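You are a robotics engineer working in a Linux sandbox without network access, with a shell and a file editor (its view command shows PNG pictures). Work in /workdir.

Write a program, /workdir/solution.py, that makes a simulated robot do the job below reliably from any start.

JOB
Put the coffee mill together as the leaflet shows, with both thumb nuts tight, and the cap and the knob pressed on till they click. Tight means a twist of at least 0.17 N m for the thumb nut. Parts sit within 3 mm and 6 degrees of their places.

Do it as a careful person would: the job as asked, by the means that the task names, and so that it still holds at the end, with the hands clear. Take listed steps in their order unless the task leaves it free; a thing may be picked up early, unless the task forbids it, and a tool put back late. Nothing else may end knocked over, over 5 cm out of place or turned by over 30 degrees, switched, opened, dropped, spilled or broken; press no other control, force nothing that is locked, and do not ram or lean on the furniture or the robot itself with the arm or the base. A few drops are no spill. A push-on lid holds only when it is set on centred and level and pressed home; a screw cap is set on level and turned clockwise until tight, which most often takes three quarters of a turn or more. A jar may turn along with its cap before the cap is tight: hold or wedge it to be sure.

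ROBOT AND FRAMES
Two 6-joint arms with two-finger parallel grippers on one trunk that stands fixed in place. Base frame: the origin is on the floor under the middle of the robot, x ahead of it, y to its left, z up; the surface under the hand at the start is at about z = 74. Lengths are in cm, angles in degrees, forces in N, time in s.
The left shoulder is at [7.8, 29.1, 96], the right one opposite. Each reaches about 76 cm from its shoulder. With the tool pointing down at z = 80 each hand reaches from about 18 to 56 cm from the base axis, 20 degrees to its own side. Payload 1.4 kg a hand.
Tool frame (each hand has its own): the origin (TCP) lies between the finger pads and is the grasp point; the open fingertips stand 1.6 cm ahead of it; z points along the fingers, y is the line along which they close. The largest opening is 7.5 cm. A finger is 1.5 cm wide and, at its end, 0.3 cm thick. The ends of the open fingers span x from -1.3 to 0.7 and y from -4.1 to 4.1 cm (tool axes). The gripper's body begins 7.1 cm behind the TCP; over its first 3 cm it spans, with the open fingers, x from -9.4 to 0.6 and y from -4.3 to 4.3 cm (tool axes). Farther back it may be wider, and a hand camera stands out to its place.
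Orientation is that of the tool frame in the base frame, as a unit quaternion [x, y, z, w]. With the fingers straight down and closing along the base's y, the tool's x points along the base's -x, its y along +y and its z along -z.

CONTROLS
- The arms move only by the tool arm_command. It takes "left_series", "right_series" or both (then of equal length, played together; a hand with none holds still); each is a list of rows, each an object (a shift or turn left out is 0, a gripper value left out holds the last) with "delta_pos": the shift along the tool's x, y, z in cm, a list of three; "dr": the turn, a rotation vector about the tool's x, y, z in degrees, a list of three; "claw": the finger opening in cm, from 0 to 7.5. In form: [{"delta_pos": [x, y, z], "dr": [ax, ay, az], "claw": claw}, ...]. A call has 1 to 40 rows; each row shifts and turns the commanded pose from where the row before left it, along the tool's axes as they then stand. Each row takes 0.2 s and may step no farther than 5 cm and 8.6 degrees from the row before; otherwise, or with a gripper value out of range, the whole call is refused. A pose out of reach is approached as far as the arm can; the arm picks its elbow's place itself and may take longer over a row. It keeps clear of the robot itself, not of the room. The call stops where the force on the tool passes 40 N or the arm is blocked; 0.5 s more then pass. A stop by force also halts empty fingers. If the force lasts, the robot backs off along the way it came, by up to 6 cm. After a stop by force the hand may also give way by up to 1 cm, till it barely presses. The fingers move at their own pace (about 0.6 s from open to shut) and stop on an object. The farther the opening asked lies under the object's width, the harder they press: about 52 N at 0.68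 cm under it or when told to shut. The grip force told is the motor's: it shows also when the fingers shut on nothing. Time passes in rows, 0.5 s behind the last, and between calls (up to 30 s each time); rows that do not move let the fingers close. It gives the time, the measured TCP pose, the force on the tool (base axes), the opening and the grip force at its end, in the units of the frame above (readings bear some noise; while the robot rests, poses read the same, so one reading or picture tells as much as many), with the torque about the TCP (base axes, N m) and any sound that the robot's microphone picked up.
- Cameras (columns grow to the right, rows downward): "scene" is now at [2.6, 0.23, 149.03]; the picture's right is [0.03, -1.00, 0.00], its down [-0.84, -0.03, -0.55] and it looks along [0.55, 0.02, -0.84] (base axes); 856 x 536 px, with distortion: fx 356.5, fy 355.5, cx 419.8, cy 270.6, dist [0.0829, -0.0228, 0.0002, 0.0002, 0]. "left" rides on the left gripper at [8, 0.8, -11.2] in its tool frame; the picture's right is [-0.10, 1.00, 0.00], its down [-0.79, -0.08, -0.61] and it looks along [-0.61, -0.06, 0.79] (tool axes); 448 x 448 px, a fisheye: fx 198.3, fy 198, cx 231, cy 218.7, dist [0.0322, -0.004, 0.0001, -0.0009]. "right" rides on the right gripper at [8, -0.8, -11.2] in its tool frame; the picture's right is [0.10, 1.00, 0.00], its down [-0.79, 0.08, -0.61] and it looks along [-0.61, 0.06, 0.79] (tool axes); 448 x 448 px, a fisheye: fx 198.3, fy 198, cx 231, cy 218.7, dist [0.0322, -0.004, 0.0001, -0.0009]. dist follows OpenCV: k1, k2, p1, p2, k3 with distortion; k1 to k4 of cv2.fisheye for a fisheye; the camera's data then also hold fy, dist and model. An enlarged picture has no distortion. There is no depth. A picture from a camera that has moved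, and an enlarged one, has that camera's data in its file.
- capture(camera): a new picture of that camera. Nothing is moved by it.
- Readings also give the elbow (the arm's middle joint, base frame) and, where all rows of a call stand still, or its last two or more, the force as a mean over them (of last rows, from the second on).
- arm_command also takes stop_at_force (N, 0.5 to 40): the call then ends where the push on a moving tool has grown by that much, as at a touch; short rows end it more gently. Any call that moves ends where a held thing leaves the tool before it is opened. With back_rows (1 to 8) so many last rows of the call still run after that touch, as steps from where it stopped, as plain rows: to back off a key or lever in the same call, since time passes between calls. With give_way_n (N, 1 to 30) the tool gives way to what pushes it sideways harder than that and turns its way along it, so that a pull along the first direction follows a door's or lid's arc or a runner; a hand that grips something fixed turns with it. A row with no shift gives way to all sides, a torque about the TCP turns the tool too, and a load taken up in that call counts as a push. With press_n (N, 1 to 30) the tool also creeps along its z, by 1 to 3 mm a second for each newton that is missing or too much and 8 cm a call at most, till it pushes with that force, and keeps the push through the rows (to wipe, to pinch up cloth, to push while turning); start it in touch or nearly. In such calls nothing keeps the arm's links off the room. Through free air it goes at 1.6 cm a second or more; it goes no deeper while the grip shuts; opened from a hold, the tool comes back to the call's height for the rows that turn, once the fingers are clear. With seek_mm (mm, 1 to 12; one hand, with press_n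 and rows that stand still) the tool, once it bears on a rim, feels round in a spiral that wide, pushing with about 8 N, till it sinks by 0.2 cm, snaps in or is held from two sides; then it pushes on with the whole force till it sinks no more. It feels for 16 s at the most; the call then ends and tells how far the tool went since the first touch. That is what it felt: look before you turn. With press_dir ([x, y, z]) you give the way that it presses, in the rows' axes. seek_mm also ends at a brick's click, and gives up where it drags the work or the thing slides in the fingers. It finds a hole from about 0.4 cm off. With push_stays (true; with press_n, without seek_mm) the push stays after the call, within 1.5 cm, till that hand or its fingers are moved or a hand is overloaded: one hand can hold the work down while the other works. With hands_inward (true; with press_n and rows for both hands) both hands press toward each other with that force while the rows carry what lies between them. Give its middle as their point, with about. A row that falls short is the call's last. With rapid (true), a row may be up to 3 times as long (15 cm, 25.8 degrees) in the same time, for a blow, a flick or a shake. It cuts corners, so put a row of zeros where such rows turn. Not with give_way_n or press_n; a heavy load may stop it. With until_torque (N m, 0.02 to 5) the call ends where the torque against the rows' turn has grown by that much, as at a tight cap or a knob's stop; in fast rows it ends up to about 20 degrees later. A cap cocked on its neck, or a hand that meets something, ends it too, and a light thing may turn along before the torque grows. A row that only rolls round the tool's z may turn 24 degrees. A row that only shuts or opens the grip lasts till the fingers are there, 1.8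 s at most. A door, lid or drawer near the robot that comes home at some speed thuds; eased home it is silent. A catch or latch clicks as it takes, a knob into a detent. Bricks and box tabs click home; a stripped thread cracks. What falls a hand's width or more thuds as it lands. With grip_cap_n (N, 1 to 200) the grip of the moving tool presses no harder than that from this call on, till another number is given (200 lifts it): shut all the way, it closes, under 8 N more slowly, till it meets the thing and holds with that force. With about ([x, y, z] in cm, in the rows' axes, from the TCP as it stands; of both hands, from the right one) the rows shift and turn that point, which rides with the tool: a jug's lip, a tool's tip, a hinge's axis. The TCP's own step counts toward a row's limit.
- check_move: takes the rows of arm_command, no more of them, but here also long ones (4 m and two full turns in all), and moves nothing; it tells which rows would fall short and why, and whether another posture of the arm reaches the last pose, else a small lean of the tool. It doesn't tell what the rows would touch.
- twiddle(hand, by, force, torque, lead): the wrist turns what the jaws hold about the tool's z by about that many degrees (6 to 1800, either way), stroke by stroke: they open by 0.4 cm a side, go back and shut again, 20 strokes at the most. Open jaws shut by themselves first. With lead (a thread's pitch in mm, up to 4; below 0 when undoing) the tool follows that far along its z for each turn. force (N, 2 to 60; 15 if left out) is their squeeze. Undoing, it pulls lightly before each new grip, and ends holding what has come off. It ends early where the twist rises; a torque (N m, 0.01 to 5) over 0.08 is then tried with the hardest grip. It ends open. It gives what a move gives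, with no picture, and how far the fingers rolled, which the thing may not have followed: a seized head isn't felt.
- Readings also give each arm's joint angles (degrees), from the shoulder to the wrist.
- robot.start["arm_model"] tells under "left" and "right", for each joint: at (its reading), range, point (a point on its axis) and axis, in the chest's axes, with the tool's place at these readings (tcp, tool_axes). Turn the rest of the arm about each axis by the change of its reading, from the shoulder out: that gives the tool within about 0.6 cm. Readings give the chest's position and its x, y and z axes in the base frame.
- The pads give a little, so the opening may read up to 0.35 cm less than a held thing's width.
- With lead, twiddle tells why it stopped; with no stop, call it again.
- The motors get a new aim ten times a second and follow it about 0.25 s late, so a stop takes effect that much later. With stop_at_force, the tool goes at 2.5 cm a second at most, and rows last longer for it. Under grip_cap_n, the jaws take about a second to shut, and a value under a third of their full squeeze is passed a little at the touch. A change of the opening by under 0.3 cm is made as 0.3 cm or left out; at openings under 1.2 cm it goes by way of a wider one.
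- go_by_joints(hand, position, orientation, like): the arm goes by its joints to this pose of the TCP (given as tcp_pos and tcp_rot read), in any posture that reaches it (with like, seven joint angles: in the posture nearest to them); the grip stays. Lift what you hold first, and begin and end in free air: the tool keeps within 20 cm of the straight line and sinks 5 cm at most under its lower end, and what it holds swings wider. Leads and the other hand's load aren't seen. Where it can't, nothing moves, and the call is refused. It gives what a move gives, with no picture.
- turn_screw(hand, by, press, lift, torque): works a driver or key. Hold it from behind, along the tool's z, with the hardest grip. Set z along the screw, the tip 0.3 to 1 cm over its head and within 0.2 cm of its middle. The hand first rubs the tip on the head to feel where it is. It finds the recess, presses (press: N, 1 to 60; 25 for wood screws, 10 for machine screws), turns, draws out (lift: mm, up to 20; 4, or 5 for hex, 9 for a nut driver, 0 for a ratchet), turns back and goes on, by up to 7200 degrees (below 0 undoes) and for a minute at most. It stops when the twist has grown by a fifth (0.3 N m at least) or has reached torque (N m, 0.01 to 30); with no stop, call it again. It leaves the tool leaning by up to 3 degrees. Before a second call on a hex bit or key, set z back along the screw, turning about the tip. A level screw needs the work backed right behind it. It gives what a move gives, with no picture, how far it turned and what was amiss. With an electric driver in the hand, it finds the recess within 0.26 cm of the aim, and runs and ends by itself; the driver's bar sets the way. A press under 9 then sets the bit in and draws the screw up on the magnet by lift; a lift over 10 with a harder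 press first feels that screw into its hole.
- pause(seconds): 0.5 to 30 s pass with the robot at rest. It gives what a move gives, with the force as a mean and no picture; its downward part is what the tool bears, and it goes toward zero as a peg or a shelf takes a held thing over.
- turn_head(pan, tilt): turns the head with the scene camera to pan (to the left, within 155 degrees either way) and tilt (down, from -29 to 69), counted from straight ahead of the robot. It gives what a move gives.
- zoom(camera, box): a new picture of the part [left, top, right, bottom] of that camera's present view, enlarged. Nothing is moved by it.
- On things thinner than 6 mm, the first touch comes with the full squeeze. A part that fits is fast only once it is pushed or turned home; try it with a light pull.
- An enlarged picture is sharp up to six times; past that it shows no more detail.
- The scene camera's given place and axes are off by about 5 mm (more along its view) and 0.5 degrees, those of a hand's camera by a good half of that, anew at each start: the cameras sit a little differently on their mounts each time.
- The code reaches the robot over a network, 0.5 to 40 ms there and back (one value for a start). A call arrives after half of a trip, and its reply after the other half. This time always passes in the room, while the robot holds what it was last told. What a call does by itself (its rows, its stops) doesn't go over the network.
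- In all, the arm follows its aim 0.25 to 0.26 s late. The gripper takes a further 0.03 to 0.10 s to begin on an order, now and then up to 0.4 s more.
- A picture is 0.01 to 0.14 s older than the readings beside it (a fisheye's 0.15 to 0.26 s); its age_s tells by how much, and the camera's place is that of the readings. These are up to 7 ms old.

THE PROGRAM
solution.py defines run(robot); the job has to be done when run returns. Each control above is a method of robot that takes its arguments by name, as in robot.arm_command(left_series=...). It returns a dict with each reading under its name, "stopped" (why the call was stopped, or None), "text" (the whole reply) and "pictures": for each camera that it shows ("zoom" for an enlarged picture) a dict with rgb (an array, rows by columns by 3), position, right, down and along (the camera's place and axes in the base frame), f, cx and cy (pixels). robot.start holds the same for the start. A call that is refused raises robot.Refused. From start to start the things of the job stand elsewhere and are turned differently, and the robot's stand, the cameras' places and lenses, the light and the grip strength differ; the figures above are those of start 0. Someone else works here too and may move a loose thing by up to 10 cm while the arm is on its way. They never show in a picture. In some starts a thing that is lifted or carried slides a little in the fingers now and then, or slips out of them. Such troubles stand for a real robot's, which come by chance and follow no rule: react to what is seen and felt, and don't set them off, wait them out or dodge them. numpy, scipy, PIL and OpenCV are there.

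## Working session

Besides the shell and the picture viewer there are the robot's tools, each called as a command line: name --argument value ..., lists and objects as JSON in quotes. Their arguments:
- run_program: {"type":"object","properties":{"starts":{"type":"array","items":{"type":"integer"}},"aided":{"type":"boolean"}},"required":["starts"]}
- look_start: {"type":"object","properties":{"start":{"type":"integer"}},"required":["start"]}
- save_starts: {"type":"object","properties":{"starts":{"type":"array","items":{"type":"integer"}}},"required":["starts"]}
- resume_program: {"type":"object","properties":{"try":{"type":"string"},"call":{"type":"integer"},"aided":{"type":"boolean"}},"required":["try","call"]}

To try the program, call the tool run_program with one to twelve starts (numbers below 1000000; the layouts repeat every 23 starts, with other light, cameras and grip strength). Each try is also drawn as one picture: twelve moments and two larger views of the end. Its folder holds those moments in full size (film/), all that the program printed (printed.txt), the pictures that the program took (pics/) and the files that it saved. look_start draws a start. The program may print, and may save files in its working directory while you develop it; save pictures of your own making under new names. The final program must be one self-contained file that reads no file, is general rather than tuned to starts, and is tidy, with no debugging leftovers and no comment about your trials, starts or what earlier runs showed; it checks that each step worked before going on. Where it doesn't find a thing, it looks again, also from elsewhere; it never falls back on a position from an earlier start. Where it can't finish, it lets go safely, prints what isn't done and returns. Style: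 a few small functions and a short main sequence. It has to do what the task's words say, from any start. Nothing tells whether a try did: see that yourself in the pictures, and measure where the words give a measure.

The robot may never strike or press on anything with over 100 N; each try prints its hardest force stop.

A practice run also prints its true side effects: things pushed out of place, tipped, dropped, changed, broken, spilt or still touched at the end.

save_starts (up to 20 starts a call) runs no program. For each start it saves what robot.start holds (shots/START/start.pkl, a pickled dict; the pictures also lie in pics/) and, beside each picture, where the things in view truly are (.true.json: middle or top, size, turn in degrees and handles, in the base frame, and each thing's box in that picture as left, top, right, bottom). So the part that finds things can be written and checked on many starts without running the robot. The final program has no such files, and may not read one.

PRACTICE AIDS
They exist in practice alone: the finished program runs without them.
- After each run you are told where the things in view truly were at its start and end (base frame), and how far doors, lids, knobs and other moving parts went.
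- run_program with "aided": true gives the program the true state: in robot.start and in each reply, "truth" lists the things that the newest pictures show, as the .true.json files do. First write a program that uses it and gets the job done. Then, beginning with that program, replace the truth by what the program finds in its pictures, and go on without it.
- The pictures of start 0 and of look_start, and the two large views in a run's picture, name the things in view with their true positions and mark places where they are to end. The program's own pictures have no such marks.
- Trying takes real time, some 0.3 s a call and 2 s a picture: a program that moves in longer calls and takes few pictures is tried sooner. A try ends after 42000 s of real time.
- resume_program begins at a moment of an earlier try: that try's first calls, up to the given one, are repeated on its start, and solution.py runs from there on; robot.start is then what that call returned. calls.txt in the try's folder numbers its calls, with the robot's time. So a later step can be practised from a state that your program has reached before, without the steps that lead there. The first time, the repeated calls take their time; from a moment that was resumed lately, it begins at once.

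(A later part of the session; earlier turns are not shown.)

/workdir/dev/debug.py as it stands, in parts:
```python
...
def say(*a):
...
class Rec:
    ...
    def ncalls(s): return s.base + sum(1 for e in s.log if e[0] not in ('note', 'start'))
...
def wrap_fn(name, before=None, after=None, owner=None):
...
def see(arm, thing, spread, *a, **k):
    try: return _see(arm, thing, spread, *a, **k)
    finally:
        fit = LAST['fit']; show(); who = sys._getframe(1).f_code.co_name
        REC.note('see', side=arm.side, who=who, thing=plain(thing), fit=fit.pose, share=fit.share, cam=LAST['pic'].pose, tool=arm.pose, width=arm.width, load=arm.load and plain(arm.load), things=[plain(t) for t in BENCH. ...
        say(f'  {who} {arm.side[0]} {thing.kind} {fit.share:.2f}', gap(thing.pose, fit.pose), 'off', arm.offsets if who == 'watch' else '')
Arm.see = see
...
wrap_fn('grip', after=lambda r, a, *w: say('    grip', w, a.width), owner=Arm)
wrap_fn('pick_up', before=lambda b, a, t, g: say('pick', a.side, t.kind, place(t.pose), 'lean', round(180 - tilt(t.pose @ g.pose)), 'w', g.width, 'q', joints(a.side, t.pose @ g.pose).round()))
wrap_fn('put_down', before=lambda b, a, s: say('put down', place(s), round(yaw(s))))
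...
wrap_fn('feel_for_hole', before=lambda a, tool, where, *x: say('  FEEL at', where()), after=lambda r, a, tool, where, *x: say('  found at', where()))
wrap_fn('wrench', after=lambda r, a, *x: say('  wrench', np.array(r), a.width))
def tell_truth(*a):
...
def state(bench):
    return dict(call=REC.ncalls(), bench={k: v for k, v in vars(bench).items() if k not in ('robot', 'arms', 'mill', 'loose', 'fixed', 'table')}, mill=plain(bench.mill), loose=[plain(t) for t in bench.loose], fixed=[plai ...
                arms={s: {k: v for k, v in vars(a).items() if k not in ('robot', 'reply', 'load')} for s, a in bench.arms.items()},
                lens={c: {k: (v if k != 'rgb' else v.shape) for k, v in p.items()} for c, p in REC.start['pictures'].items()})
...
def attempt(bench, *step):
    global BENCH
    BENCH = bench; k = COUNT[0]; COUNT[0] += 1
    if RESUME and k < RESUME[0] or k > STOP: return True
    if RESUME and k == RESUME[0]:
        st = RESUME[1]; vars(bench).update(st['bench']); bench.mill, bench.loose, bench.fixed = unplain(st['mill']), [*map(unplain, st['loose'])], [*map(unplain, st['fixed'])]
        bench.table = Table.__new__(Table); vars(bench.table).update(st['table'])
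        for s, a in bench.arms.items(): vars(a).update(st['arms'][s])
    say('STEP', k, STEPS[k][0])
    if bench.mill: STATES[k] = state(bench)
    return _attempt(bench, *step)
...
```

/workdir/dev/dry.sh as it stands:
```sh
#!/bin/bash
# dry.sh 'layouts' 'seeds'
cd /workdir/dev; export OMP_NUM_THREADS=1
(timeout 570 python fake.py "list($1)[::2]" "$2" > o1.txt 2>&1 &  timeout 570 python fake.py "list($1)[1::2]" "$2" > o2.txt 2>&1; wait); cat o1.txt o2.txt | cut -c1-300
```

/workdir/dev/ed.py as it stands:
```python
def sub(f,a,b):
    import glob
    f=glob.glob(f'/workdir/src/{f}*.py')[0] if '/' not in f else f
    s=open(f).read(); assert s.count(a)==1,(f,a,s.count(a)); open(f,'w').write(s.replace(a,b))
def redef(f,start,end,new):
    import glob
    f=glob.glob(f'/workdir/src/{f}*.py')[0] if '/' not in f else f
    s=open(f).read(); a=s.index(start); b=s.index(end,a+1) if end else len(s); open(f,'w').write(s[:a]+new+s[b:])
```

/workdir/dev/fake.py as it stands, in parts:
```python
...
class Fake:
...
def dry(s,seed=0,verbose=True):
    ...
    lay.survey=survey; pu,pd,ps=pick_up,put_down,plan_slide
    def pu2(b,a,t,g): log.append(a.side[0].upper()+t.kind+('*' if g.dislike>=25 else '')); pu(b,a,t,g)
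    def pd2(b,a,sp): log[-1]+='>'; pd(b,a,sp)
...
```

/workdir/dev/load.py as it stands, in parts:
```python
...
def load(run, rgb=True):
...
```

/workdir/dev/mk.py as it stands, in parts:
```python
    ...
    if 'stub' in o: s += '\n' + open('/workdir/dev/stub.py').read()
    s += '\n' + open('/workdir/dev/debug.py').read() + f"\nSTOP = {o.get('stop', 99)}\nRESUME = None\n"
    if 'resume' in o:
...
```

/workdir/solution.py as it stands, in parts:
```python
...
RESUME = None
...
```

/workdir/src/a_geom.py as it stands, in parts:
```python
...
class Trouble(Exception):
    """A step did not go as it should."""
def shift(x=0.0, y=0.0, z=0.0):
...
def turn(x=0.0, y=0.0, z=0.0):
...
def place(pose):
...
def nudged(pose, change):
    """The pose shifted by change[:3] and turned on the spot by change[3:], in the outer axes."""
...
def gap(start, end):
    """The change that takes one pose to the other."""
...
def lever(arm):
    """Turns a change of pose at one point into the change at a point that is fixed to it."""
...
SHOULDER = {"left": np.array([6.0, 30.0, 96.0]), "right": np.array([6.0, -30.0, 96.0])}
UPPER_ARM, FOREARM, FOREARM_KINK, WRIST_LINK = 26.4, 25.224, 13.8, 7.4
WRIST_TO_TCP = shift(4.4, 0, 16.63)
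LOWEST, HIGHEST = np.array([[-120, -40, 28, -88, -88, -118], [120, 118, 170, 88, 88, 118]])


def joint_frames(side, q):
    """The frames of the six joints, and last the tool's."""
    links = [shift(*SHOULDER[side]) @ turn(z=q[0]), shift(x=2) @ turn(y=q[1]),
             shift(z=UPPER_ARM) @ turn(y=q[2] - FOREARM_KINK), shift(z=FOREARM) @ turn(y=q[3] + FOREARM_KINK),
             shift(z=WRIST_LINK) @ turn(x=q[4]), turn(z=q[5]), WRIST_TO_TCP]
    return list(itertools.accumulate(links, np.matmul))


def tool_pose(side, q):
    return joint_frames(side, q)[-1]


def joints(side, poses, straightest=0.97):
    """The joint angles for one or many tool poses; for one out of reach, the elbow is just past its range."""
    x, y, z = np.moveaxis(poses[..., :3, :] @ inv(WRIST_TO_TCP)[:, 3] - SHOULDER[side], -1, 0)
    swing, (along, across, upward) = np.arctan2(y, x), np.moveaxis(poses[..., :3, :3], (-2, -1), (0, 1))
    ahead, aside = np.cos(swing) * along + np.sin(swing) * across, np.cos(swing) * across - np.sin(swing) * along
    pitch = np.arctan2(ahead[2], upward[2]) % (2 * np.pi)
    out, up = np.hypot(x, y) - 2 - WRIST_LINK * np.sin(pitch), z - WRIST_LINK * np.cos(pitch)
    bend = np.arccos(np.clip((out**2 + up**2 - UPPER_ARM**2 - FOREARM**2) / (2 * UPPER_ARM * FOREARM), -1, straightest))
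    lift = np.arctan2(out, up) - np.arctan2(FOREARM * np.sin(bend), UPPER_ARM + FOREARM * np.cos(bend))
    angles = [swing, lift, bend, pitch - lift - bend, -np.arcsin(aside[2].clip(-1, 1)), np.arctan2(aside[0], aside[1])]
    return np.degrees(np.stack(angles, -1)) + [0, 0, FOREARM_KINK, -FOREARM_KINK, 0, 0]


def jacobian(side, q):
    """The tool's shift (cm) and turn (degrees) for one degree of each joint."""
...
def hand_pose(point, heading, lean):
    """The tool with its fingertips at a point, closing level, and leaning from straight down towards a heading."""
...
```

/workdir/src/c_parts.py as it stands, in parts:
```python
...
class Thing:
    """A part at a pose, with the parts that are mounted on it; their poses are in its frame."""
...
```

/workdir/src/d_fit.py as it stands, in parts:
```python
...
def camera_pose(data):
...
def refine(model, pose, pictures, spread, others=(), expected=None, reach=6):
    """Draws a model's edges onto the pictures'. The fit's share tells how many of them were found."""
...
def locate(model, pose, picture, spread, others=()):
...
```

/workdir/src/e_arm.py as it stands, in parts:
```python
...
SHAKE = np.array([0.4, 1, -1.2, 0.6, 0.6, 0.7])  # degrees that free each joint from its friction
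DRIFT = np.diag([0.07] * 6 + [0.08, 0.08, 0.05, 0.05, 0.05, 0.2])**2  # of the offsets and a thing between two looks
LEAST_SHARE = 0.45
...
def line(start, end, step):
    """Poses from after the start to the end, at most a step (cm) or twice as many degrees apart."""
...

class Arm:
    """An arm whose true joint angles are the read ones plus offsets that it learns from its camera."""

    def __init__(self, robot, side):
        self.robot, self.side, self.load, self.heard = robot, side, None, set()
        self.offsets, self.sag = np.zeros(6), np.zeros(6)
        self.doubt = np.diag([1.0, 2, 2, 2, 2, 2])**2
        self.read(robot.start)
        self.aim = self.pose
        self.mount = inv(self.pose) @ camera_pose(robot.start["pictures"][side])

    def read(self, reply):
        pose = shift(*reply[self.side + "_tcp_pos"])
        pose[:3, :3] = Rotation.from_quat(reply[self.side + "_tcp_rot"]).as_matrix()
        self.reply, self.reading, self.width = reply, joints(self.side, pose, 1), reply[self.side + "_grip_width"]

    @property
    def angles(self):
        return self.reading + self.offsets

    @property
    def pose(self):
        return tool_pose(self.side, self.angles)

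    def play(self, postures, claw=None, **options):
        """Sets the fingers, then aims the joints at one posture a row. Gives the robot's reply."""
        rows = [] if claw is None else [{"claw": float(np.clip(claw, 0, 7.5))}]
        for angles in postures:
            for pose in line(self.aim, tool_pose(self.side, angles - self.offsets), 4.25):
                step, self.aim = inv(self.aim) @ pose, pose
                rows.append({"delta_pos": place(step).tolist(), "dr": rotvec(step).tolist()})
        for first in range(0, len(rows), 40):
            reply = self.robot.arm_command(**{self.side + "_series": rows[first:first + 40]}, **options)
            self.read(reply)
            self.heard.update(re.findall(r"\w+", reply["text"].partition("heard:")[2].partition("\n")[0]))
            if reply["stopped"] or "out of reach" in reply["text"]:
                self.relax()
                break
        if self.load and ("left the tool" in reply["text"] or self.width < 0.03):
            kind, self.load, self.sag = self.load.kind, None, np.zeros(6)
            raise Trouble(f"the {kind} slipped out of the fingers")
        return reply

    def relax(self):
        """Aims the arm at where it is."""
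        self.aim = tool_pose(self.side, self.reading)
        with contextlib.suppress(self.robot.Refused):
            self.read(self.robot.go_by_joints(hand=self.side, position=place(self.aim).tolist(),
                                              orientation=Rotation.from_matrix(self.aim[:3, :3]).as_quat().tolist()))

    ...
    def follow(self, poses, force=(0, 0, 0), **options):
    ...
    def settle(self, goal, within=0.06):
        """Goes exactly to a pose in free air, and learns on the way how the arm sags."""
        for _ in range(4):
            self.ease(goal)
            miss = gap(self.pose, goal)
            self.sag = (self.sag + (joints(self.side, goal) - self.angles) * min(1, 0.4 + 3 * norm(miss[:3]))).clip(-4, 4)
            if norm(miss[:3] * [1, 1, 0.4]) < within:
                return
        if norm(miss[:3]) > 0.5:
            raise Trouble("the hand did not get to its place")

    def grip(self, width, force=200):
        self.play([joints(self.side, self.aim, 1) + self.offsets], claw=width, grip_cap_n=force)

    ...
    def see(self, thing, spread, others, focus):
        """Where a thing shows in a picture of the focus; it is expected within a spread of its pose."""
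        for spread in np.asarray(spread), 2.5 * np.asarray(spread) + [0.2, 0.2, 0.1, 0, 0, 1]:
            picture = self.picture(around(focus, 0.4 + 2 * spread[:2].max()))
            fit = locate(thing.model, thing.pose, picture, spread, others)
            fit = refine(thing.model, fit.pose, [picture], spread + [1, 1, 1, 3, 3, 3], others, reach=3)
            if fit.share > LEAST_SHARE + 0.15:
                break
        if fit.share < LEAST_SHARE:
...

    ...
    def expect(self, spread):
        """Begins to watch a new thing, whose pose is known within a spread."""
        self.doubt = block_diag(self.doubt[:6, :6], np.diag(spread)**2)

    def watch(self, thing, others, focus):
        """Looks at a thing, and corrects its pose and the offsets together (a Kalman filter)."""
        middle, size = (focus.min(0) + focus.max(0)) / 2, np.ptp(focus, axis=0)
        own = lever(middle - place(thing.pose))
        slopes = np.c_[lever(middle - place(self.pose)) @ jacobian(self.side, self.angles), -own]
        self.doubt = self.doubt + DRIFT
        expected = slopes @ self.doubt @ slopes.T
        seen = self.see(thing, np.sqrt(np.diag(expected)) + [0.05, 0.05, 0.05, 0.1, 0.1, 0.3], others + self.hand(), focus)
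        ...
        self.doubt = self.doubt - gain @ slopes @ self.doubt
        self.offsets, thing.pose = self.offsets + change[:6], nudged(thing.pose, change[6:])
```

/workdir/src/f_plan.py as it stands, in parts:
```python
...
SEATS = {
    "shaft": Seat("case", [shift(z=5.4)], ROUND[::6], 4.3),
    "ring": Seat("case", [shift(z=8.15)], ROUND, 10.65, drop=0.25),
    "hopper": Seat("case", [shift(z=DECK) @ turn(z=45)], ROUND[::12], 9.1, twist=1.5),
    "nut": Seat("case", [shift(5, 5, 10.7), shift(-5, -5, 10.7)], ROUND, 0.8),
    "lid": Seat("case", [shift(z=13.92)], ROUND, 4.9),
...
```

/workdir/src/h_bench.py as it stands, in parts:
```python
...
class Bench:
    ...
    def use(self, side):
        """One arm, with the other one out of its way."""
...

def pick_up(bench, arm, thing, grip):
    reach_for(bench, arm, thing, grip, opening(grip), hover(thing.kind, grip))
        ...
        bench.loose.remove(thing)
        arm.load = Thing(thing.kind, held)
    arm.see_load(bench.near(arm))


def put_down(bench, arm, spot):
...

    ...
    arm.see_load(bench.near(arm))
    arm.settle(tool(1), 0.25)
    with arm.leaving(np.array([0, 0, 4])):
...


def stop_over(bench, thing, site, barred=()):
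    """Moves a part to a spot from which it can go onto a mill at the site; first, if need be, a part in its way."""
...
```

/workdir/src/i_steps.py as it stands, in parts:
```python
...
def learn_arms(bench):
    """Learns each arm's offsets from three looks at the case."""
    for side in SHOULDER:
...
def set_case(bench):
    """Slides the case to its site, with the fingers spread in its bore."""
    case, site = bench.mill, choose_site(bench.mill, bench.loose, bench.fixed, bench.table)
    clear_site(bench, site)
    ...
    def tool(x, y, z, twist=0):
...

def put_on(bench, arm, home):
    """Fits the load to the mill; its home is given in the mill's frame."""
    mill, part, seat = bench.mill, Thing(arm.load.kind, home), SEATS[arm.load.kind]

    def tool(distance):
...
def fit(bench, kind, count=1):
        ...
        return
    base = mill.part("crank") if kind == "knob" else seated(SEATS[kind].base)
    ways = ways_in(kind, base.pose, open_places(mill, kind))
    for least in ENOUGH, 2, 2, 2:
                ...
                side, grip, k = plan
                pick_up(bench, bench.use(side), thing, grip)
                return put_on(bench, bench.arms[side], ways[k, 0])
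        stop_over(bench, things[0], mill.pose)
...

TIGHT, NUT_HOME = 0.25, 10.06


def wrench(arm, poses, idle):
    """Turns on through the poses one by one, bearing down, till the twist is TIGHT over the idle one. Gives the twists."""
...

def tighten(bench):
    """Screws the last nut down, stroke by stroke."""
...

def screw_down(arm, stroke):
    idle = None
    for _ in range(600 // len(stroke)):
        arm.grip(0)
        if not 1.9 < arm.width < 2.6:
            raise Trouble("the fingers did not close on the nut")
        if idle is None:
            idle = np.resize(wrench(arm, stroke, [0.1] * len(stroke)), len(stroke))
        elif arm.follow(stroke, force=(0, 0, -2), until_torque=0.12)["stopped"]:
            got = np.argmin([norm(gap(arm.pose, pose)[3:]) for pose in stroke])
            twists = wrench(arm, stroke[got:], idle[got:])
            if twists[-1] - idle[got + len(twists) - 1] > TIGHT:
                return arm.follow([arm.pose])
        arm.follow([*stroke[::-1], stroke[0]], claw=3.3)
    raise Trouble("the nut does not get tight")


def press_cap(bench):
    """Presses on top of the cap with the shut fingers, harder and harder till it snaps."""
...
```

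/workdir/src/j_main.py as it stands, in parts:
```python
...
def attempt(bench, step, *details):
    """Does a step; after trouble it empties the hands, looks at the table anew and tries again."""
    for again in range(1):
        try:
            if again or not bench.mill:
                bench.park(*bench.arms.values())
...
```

```bash
cd /workdir; mkdir -p old/src_v2; cp src/*.py old/src_v2/; cat > tmp/e1.py <<'EOF'
import sys; sys.path.insert(0,'/workdir/dev')
from ed import *
sub('a','''LOWEST, HIGHEST = np.array([[-120, -40, 28, -88, -88, -118], [120, 118, 170, 88, 88, 118]])


def joint_frames(side, q):
    """The frames of the six joints, and last the tool's."""
    links = [shift(*SHOULDER[side]) @ turn(z=q[0]), shift(x=2) @ turn(y=q[1]),''','''LOWEST, HIGHEST = np.array([[-120, -40, 28, -88, -88, -118], [120, 118, 170, 88, 88, 118]])
ERRORS = {side: np.zeros(12) for side in SHOULDER}  # of the six joint readings and the shoulder's pose; learnt by looking


def footing(side, as_told):
    """An arm's joint offsets and its shoulder's pose: the true ones, or those that the robot reckons with."""
    errors = ERRORS[side] * (not as_told)
    return errors[:6], shift(*SHOULDER[side] + errors[6:9]) @ turn(*errors[9:])


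def joint_frames(side, q, as_told=False):
    """The frames of the six joints, and last the tool's."""
    offsets, shoulder = footing(side, as_told)
    q = q + offsets
    links = [shoulder @ turn(z=q[0]), shift(x=2) @ turn(y=q[1]),''')
sub('a','''def tool_pose(side, q):
    return joint_frames(side, q)[-1]''','''def tool_pose(side, q, as_told=False):
    return joint_frames(side, q, as_told)[-1]''')
sub('a','def joints(side, poses, straightest=0.97):','def joints(side, poses, as_told=False):')
sub('a','''    x, y, z = np.moveaxis(poses[..., :3, :] @ inv(WRIST_TO_TCP)[:, 3] - SHOULDER[side], -1, 0)
''','''    offsets, shoulder = footing(side, as_told)
    poses, straightest = inv(shoulder) @ poses, 1 if as_told else 0.97
    x, y, z = np.moveaxis(poses[..., :3, :] @ inv(WRIST_TO_TCP)[:, 3], -1, 0)
''')
sub('a','-FOREARM_KINK, 0, 0]\n','-FOREARM_KINK, 0, 0] - offsets\n')
sub('e','''DRIFT = np.diag([0.07] * 6 + [0.08, 0.08, 0.05, 0.05, 0.05, 0.2])**2  # of the offsets and a thing between two looks''',
'''DRIFT = np.diag([0.05] * 6 + [0.02] * 6 + [0.08, 0.08, 0.05, 0.05, 0.05, 0.2])**2  # of the errors and a thing between looks''')
redef('e','class Arm:','    def play(','''class Arm:
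    """An arm that learns from its camera how far its readings are off."""

    def __init__(self, robot, side):
        self.robot, self.side, self.load, self.heard, self.sag = robot, side, None, set(), np.zeros(6)
        self.read(robot.start)
        self.aim = tool_pose(side, self.angles, as_told=True)
        self.mount = inv(self.aim) @ camera_pose(robot.start["pictures"][side])
        ERRORS[side], ties = np.zeros(12), np.eye(12)
        ties[6:9, :6] = -jacobian(side, joints(side, hand_pose(SHOULDER[side] + [40, 0, -12], 0, 0)))[:3]
        self.doubt = ties @ np.diag([1, 0.6, 0.7, 3.5, 2.5, 2, 0.4, 0.4, 0.4, 0.2, 0.8, 0.1])**2 @ ties.T

    def read(self, reply):
        pose = shift(*reply[self.side + "_tcp_pos"])
        pose[:3, :3] = Rotation.from_quat(reply[self.side + "_tcp_rot"]).as_matrix()
        self.angles, self.width = joints(self.side, pose, as_told=True), reply[self.side + "_grip_width"]

    @property
    def pose(self):
        return tool_pose(self.side, self.angles)

''')
sub('e','tool_pose(self.side, angles - self.offsets), 4.25','tool_pose(self.side, angles, as_told=True), 4.25')
sub('e','self.aim = tool_pose(self.side, self.reading)','self.aim = tool_pose(self.side, self.angles, as_told=True)')
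sub('e','joints(self.side, self.aim, 1) + self.offsets]','joints(self.side, self.aim, as_told=True)]')
sub('e','self.doubt[:6, :6]','self.doubt[:12, :12]')
sub('e','its pose and the offsets together',"its pose and the arm's errors together")
sub('e','''        slopes = np.c_[lever(middle - place(self.pose)) @ jacobian(self.side, self.angles), -own]
''','''        slopes = np.c_[lever(middle - place(self.pose)) @ jacobian(self.side, self.angles),
                       lever(middle - SHOULDER[self.side]), -own]
''')
sub('e','self.offsets, thing.pose = self.offsets + change[:6], nudged(thing.pose, change[6:])','ERRORS[self.side], thing.pose = ERRORS[self.side] + change[:12], nudged(thing.pose, change[12:])')
sub('e','''            fit = locate(thing.model, thing.pose, picture, spread, others)
            fit = refine(''','''            fit = locate(thing.model, thing.pose, picture, spread, others)
            if spread[:3].max() > 0.9:
                fit = locate(thing.model, fit.pose, picture, spread / 2, others)
            fit = refine(''')
sub('i','''TIGHT, NUT_HOME = 0.25, 10.06
''','''TIGHT, NUT_HOME = 0.33, 10.06  # the twist as it is read, with the wrist's friction in it; the nut's height then
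''')
redef('i','def wrench(','def tighten(','''def wrench(arm, poses):
    """Turns on through the poses one by one, bearing down. Gives the greatest twist, at once if that is TIGHT."""
    most = 0
    for pose in poses:
        most = max(most, arm.follow([pose], force=(0, 0, -8))[arm.side + "_wrist_torque"][2])
        if most > TIGHT:
            break
    return most


''')
redef('i','def screw_down(','def press_cap(','''def screw_down(arm, stroke):
    for _ in range(600 // len(stroke)):
        arm.grip(0)
        if not 1.9 < arm.width < 2.6:
            raise Trouble("the fingers did not close on the nut")
        if arm.follow(stroke, force=(0, 0, -2), until_torque=0.2)["stopped"]:
            if wrench(arm, line(arm.pose, stroke[-1], 2)[:0] or stroke[np.argmin([norm(gap(arm.pose, pose)[3:]) for pose in stroke]):][:4]) > TIGHT:
                return arm.follow([arm.pose])
        got = np.argmin([norm(gap(arm.pose, pose)[3:]) for pose in stroke])
        arm.follow([*stroke[got::-1], stroke[0]], claw=3.3)
    raise Trouble("the nut does not get tight")


''')
redef('i','def screw_down(','def press_cap(','''def screw_down(arm, stroke):
    def got():
        return np.argmin([norm(gap(arm.pose, pose)[3:]) for pose in stroke])

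    for _ in range(600 // len(stroke)):
        arm.grip(0)
        if not 1.9 < arm.width < 2.6:
            raise Trouble("the fingers did not close on the nut")
        if arm.follow(stroke, force=(0, 0, -2), until_torque=0.2)["stopped"] and wrench(arm, stroke[got():][:5]) > TIGHT:
            return arm.follow([arm.pose])
        arm.follow([*stroke[got()::-1], stroke[0]], claw=3.3)
    raise Trouble("the nut does not get tight")


''')
sub('i',"Learns each arm's offsets","Learns each arm's errors")
D='/workdir/dev/debug.py'
sub(D,'offsets=arm.offsets.copy())','errors=ERRORS[arm.side].copy(), q=arm.angles.copy())')
sub(D,"'off', arm.offsets if who == 'watch' else '')","ERRORS[arm.side].round(1).tolist() if who == 'watch' else '')")
sub(D,"return dict(call=REC.ncalls(),","return dict(call=REC.ncalls(), errors=dict(ERRORS),")
sub(D,"st = RESUME[1]; vars","st = RESUME[1]; ERRORS.update(st['errors']); vars")
EOF
python tmp/e1.py; grep -n "offsets\|\.reading\|\.reply" src/*.py dev/debug.py | cut -c1-140; dev/dry.sh '[4,2]' '[0]'; grep -n "until_torque\|wrench" runs/024*/log.txt | tail -8 | cut -c1-200
```

```text
src/a_geom.py:92:    """An arm's joint offsets and its shoulder's pose: the true ones, or those that the robot reckons with."""
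src/a_geom.py:99:    offsets, shoulder = footing(side, as_told)
src/a_geom.py:100:    q = q + offsets
src/a_geom.py:113:    offsets, shoulder = footing(side, as_told)
src/a_geom.py:123:    return np.degrees(np.stack(angles, -1)) + [0, 0, FOREARM_KINK, -FOREARM_KINK, 0, 0] - offsets
src/d_fit.py:42:        offsets = np.arange(-reach - 4.0, reach + 5)
src/d_fit.py:43:        spots = (pixels[:, None, None] + normals[:, None, None] * offsets[:, None]
src/d_fit.py:52:        return offsets[4:-4] + 0.5 * (after - before) / (2 * here - before - after).clip(1e-3), strength
src/d_fit.py:108:        offsets, strength, slopes = (np.vstack(column) for column in zip(*found))
src/d_fit.py:111:            miss = offsets - (slopes @ change)[:, None]
src/d_fit.py:115:            change = np.linalg.solve(normal, 0.3 * slopes.T @ (weights * offsets).sum(1) + stiffness @ pull)
4 0 [ 44. -10.] -140 Rslide Rshaft Rring Lhopper Lnut Lnut Llid Rspacer Rcrank Rcap Rknob Ldrawer | sim 1110 calls 326 pics 107 cpu 48 []
2 0 [48. -0.] -150 Lslide Rshaft Rring Lhopper Lnut Lnut Llid Rspacer Rcrank* Rcap Rknob Ldrawer*> Ldrawer | sim 1147 calls 340 pics 111 cpu 44 []
162:[340 658s]   wrench [ 0.01  0.04  0.04  0.05 -0.03 -0.01  0.03 -0.03] 2.25
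165:[356 679s]   wrench [ 0.02  0.03  0.03  0.06  0.04  0.01 -0.01  0.00  0.03  0.05  0.01 -0.09] 2.1
168:[369 698s]   wrench [ 0.02  0.05  0.06  0.05  0.04  0.03 -0.01  0.01  0.01] 2.22
172:[389 732s]   wrench [ 0.01  0.05  0.08  0.00  0.06  0.03  0.04  0.00  0.05  0.00  0.06 -0.04 -0.02] 2.1
175:[405 753s]   wrench [0.06 0.04 0.04 0.06 0.03 0.06 0.05 0.01 0.02 0.04 0.03 0.01] 2.25
178:[418 773s]   wrench [-0.07  0.00  0.01  0.08  0.06  0.00  0.01 -0.04 -0.02] 2.25
181:[435 795s]   wrench [-0.08  0.06  0.06 -0.01  0.03  0.06  0.02  0.04  0.02  0.01  0.01  0.03 -0.05] 2.1
184:[441 808s]   wrench [0.21 0.37] 2.13
```

```bash
cd /workdir; cat > tmp/e2.py <<'EOF'
import sys; sys.path.insert(0,'/workdir/dev')
from ed import *
sub('e',"self.robot, self.side, self.load, self.heard, self.sag = robot, side, None, set(), np.zeros(6)\n","""self.robot, self.side, self.heard, self.sag = robot, side, set(), np.zeros(6)
        self.load = self.origin = self.errand = None  # the part in the fingers, where it stood, and its home on the mill
""")
sub('h',"        arm.load = Thing(thing.kind, held)\n","        arm.load, arm.origin, arm.errand = Thing(thing.kind, held), thing.pose, errand\n")
sub('h',"def pick_up(bench, arm, thing, grip):","def pick_up(bench, arm, thing, grip, errand=None):")
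sub('h',"arm.settle(tool(1), 0.25)","arm.settle(tool(1.3), 0.15)")
sub('h',"def stop_over(",'''def put_back(bench):
    for arm in bench.arms.values():
        if arm.load:
            put_down(bench, arm, arm.origin)


def stop_over(''')
sub('i','''def put_on(bench, arm, home):
    """Fits the load to the mill; its home is given in the mill's frame."""
    mill, part, seat = bench.mill, Thing(arm.load.kind, home), SEATS[arm.load.kind]''','''def put_on(bench, arm):
    """Fits the load to the mill."""
    mill, part, seat = bench.mill, Thing(arm.load.kind, arm.errand), SEATS[arm.load.kind]''')
sub('i','''                pick_up(bench, bench.use(side), thing, grip)
                return put_on(bench, bench.arms[side], ways[k, 0])''','''                pick_up(bench, bench.use(side), thing, grip, ways[k, 0])
                return put_on(bench, bench.arms[side])''')
sub('i','''        return
    base = mill''','''        return
    for arm in bench.arms.values():
        if arm.load and arm.errand is not None:
            return put_on(bench, arm)
    put_back(bench)
    base = mill''')
sub('i','''    case, site = bench.mill, choose_site''','''    put_back(bench)
    case, site = bench.mill, choose_site''')
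sub('j',"range(1)","range(4)")
sub('j',"            if again or not","            if again > 1:\n                put_back(bench)\n            if again or not")
D='/workdir/dev/debug.py'
sub(D,"lambda b, a, t, g: say('pick'","lambda b, a, t, g, *x: say('pick'")
sub(D,"wrap_fn('wrench',","wrap_fn('follow', after=lambda r, a, p, **k: sys._getframe(2).f_code.co_name in ('screw_down', 'wrench', 'press_cap') and 'claw' not in k and say('    follow', len(p), gap(p[-1], a.pose), r[a.side + '_wrist_torque'][2], r[a.side + '_contact_force'], a.width), owner=Arm)\nwrap_fn('wrench',")
sub('/workdir/dev/fake.py',"def pu2(b,a,t,g):","def pu2(b,a,t,g,*x):")
sub('/workdir/dev/fake.py',"pu(b,a,t,g)","pu(b,a,t,g,*x)")
EOF
python tmp/e2.py; dev/dry.sh '[4,2]' '[0]'; python dev/mk.py stub
```

```text
4 0 [ 44. -10.] -140 Rslide Rshaft Rring Lhopper Lnut Lnut Llid Rspacer Rcrank Rcap Rknob Ldrawer | sim 1110 calls 326 pics 107 cpu 47 []
2 0 [48. -0.] -150 Lslide Rshaft Rring Lhopper Lnut Lnut Llid Rspacer Rcrank* Rcap Rknob Ldrawer*> Ldrawer | sim 1147 calls 340 pics 111 cpu 43 []
```

run_program --starts '[2]' --aided true

```text
start 2: the program ran to its end; ended at 1011 s after 425 calls; force stops 1, the hardest at 40 N; side effects: none; picture: runs/026_start2/film.png
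truly, at the start (base frame, cm): coffee mill case middle [55.3, 0.8, 79.7], turned -152.0 degrees; burr shaft middle [46.8, -19.4, 81.7], turned -58.0 degrees; ring burr middle [34.9, -5.1, 75.4], turned 113.0 degrees; bean hopper middle [57.6, 21.5, 76.3], turned -95.0 degrees; hopper lid middle [54.4, 40.0, 74.8], turned 96.0 degrees; steel spacer middle [67.2, -23.7, 74.5], turned 112.0 degrees; mill crank middle [46.8, -41.3, 75.0], turned -65.0 degrees; grounds drawer middle [37.7, 15.8, 76.2], turned -2.0 degrees; thumb nut middle [44.3, 30.0, 74.7], turned -67.0 degrees; thumb nut middle [33.9, 33.5, 74.7], turned -171.0 degrees; shaft cap middle [42.8, -10.7, 74.9], turned -160.0 degrees; crank knob middle [39.0, -26.4, 75.7], turned 47.0 degrees; shaft holder middle [46.8, -19.4, 75.0], turned -58.0 degrees
truly, at the end (base frame, cm): coffee mill case middle [42.9, 2.1, 79.7], turned 171.0 degrees; burr shaft middle [42.8, 2.0, 86.1], turned -98.0 degrees; ring burr middle [42.8, 2.0, 83.3], turned -6.0 degrees; bean hopper middle [42.8, 2.0, 86.0], turned 171.0 degrees; hopper lid middle [54.4, 40.0, 74.8], turned 96.0 degrees; steel spacer middle [67.2, -23.7, 74.5], turned 112.0 degrees; mill crank middle [46.8, -41.3, 75.0], turned -65.0 degrees; grounds drawer middle [37.7, 15.9, 76.2], turned -1.0 degrees; thumb nut middle [48.6, 6.2, 84.8], turned 83.0 degrees; thumb nut middle [33.9, 33.5, 74.7], turned -171.0 degrees; shaft cap middle [42.8, -10.7, 74.9], turned -160.0 degrees; crank knob middle [39.0, -26.4, 75.7], turned 47.0 degrees
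[281 step 6] Trouble: the fingers did not close on the nut
[308 step 6] Trouble: the fingers did not close on the nut
[354 step 6] Trouble: the fingers did not close on the nut
[423 step 6] Trouble: the fingers did not close on the nut
[423 step 6] Not done: tightening it, the second nut, tightening it, the lid, the spacer, the crank, the cap, pressing it on, the knob, pressing it on, the drawer, shutting it
real 1448 cpu 45 pics 59 feels 2
```

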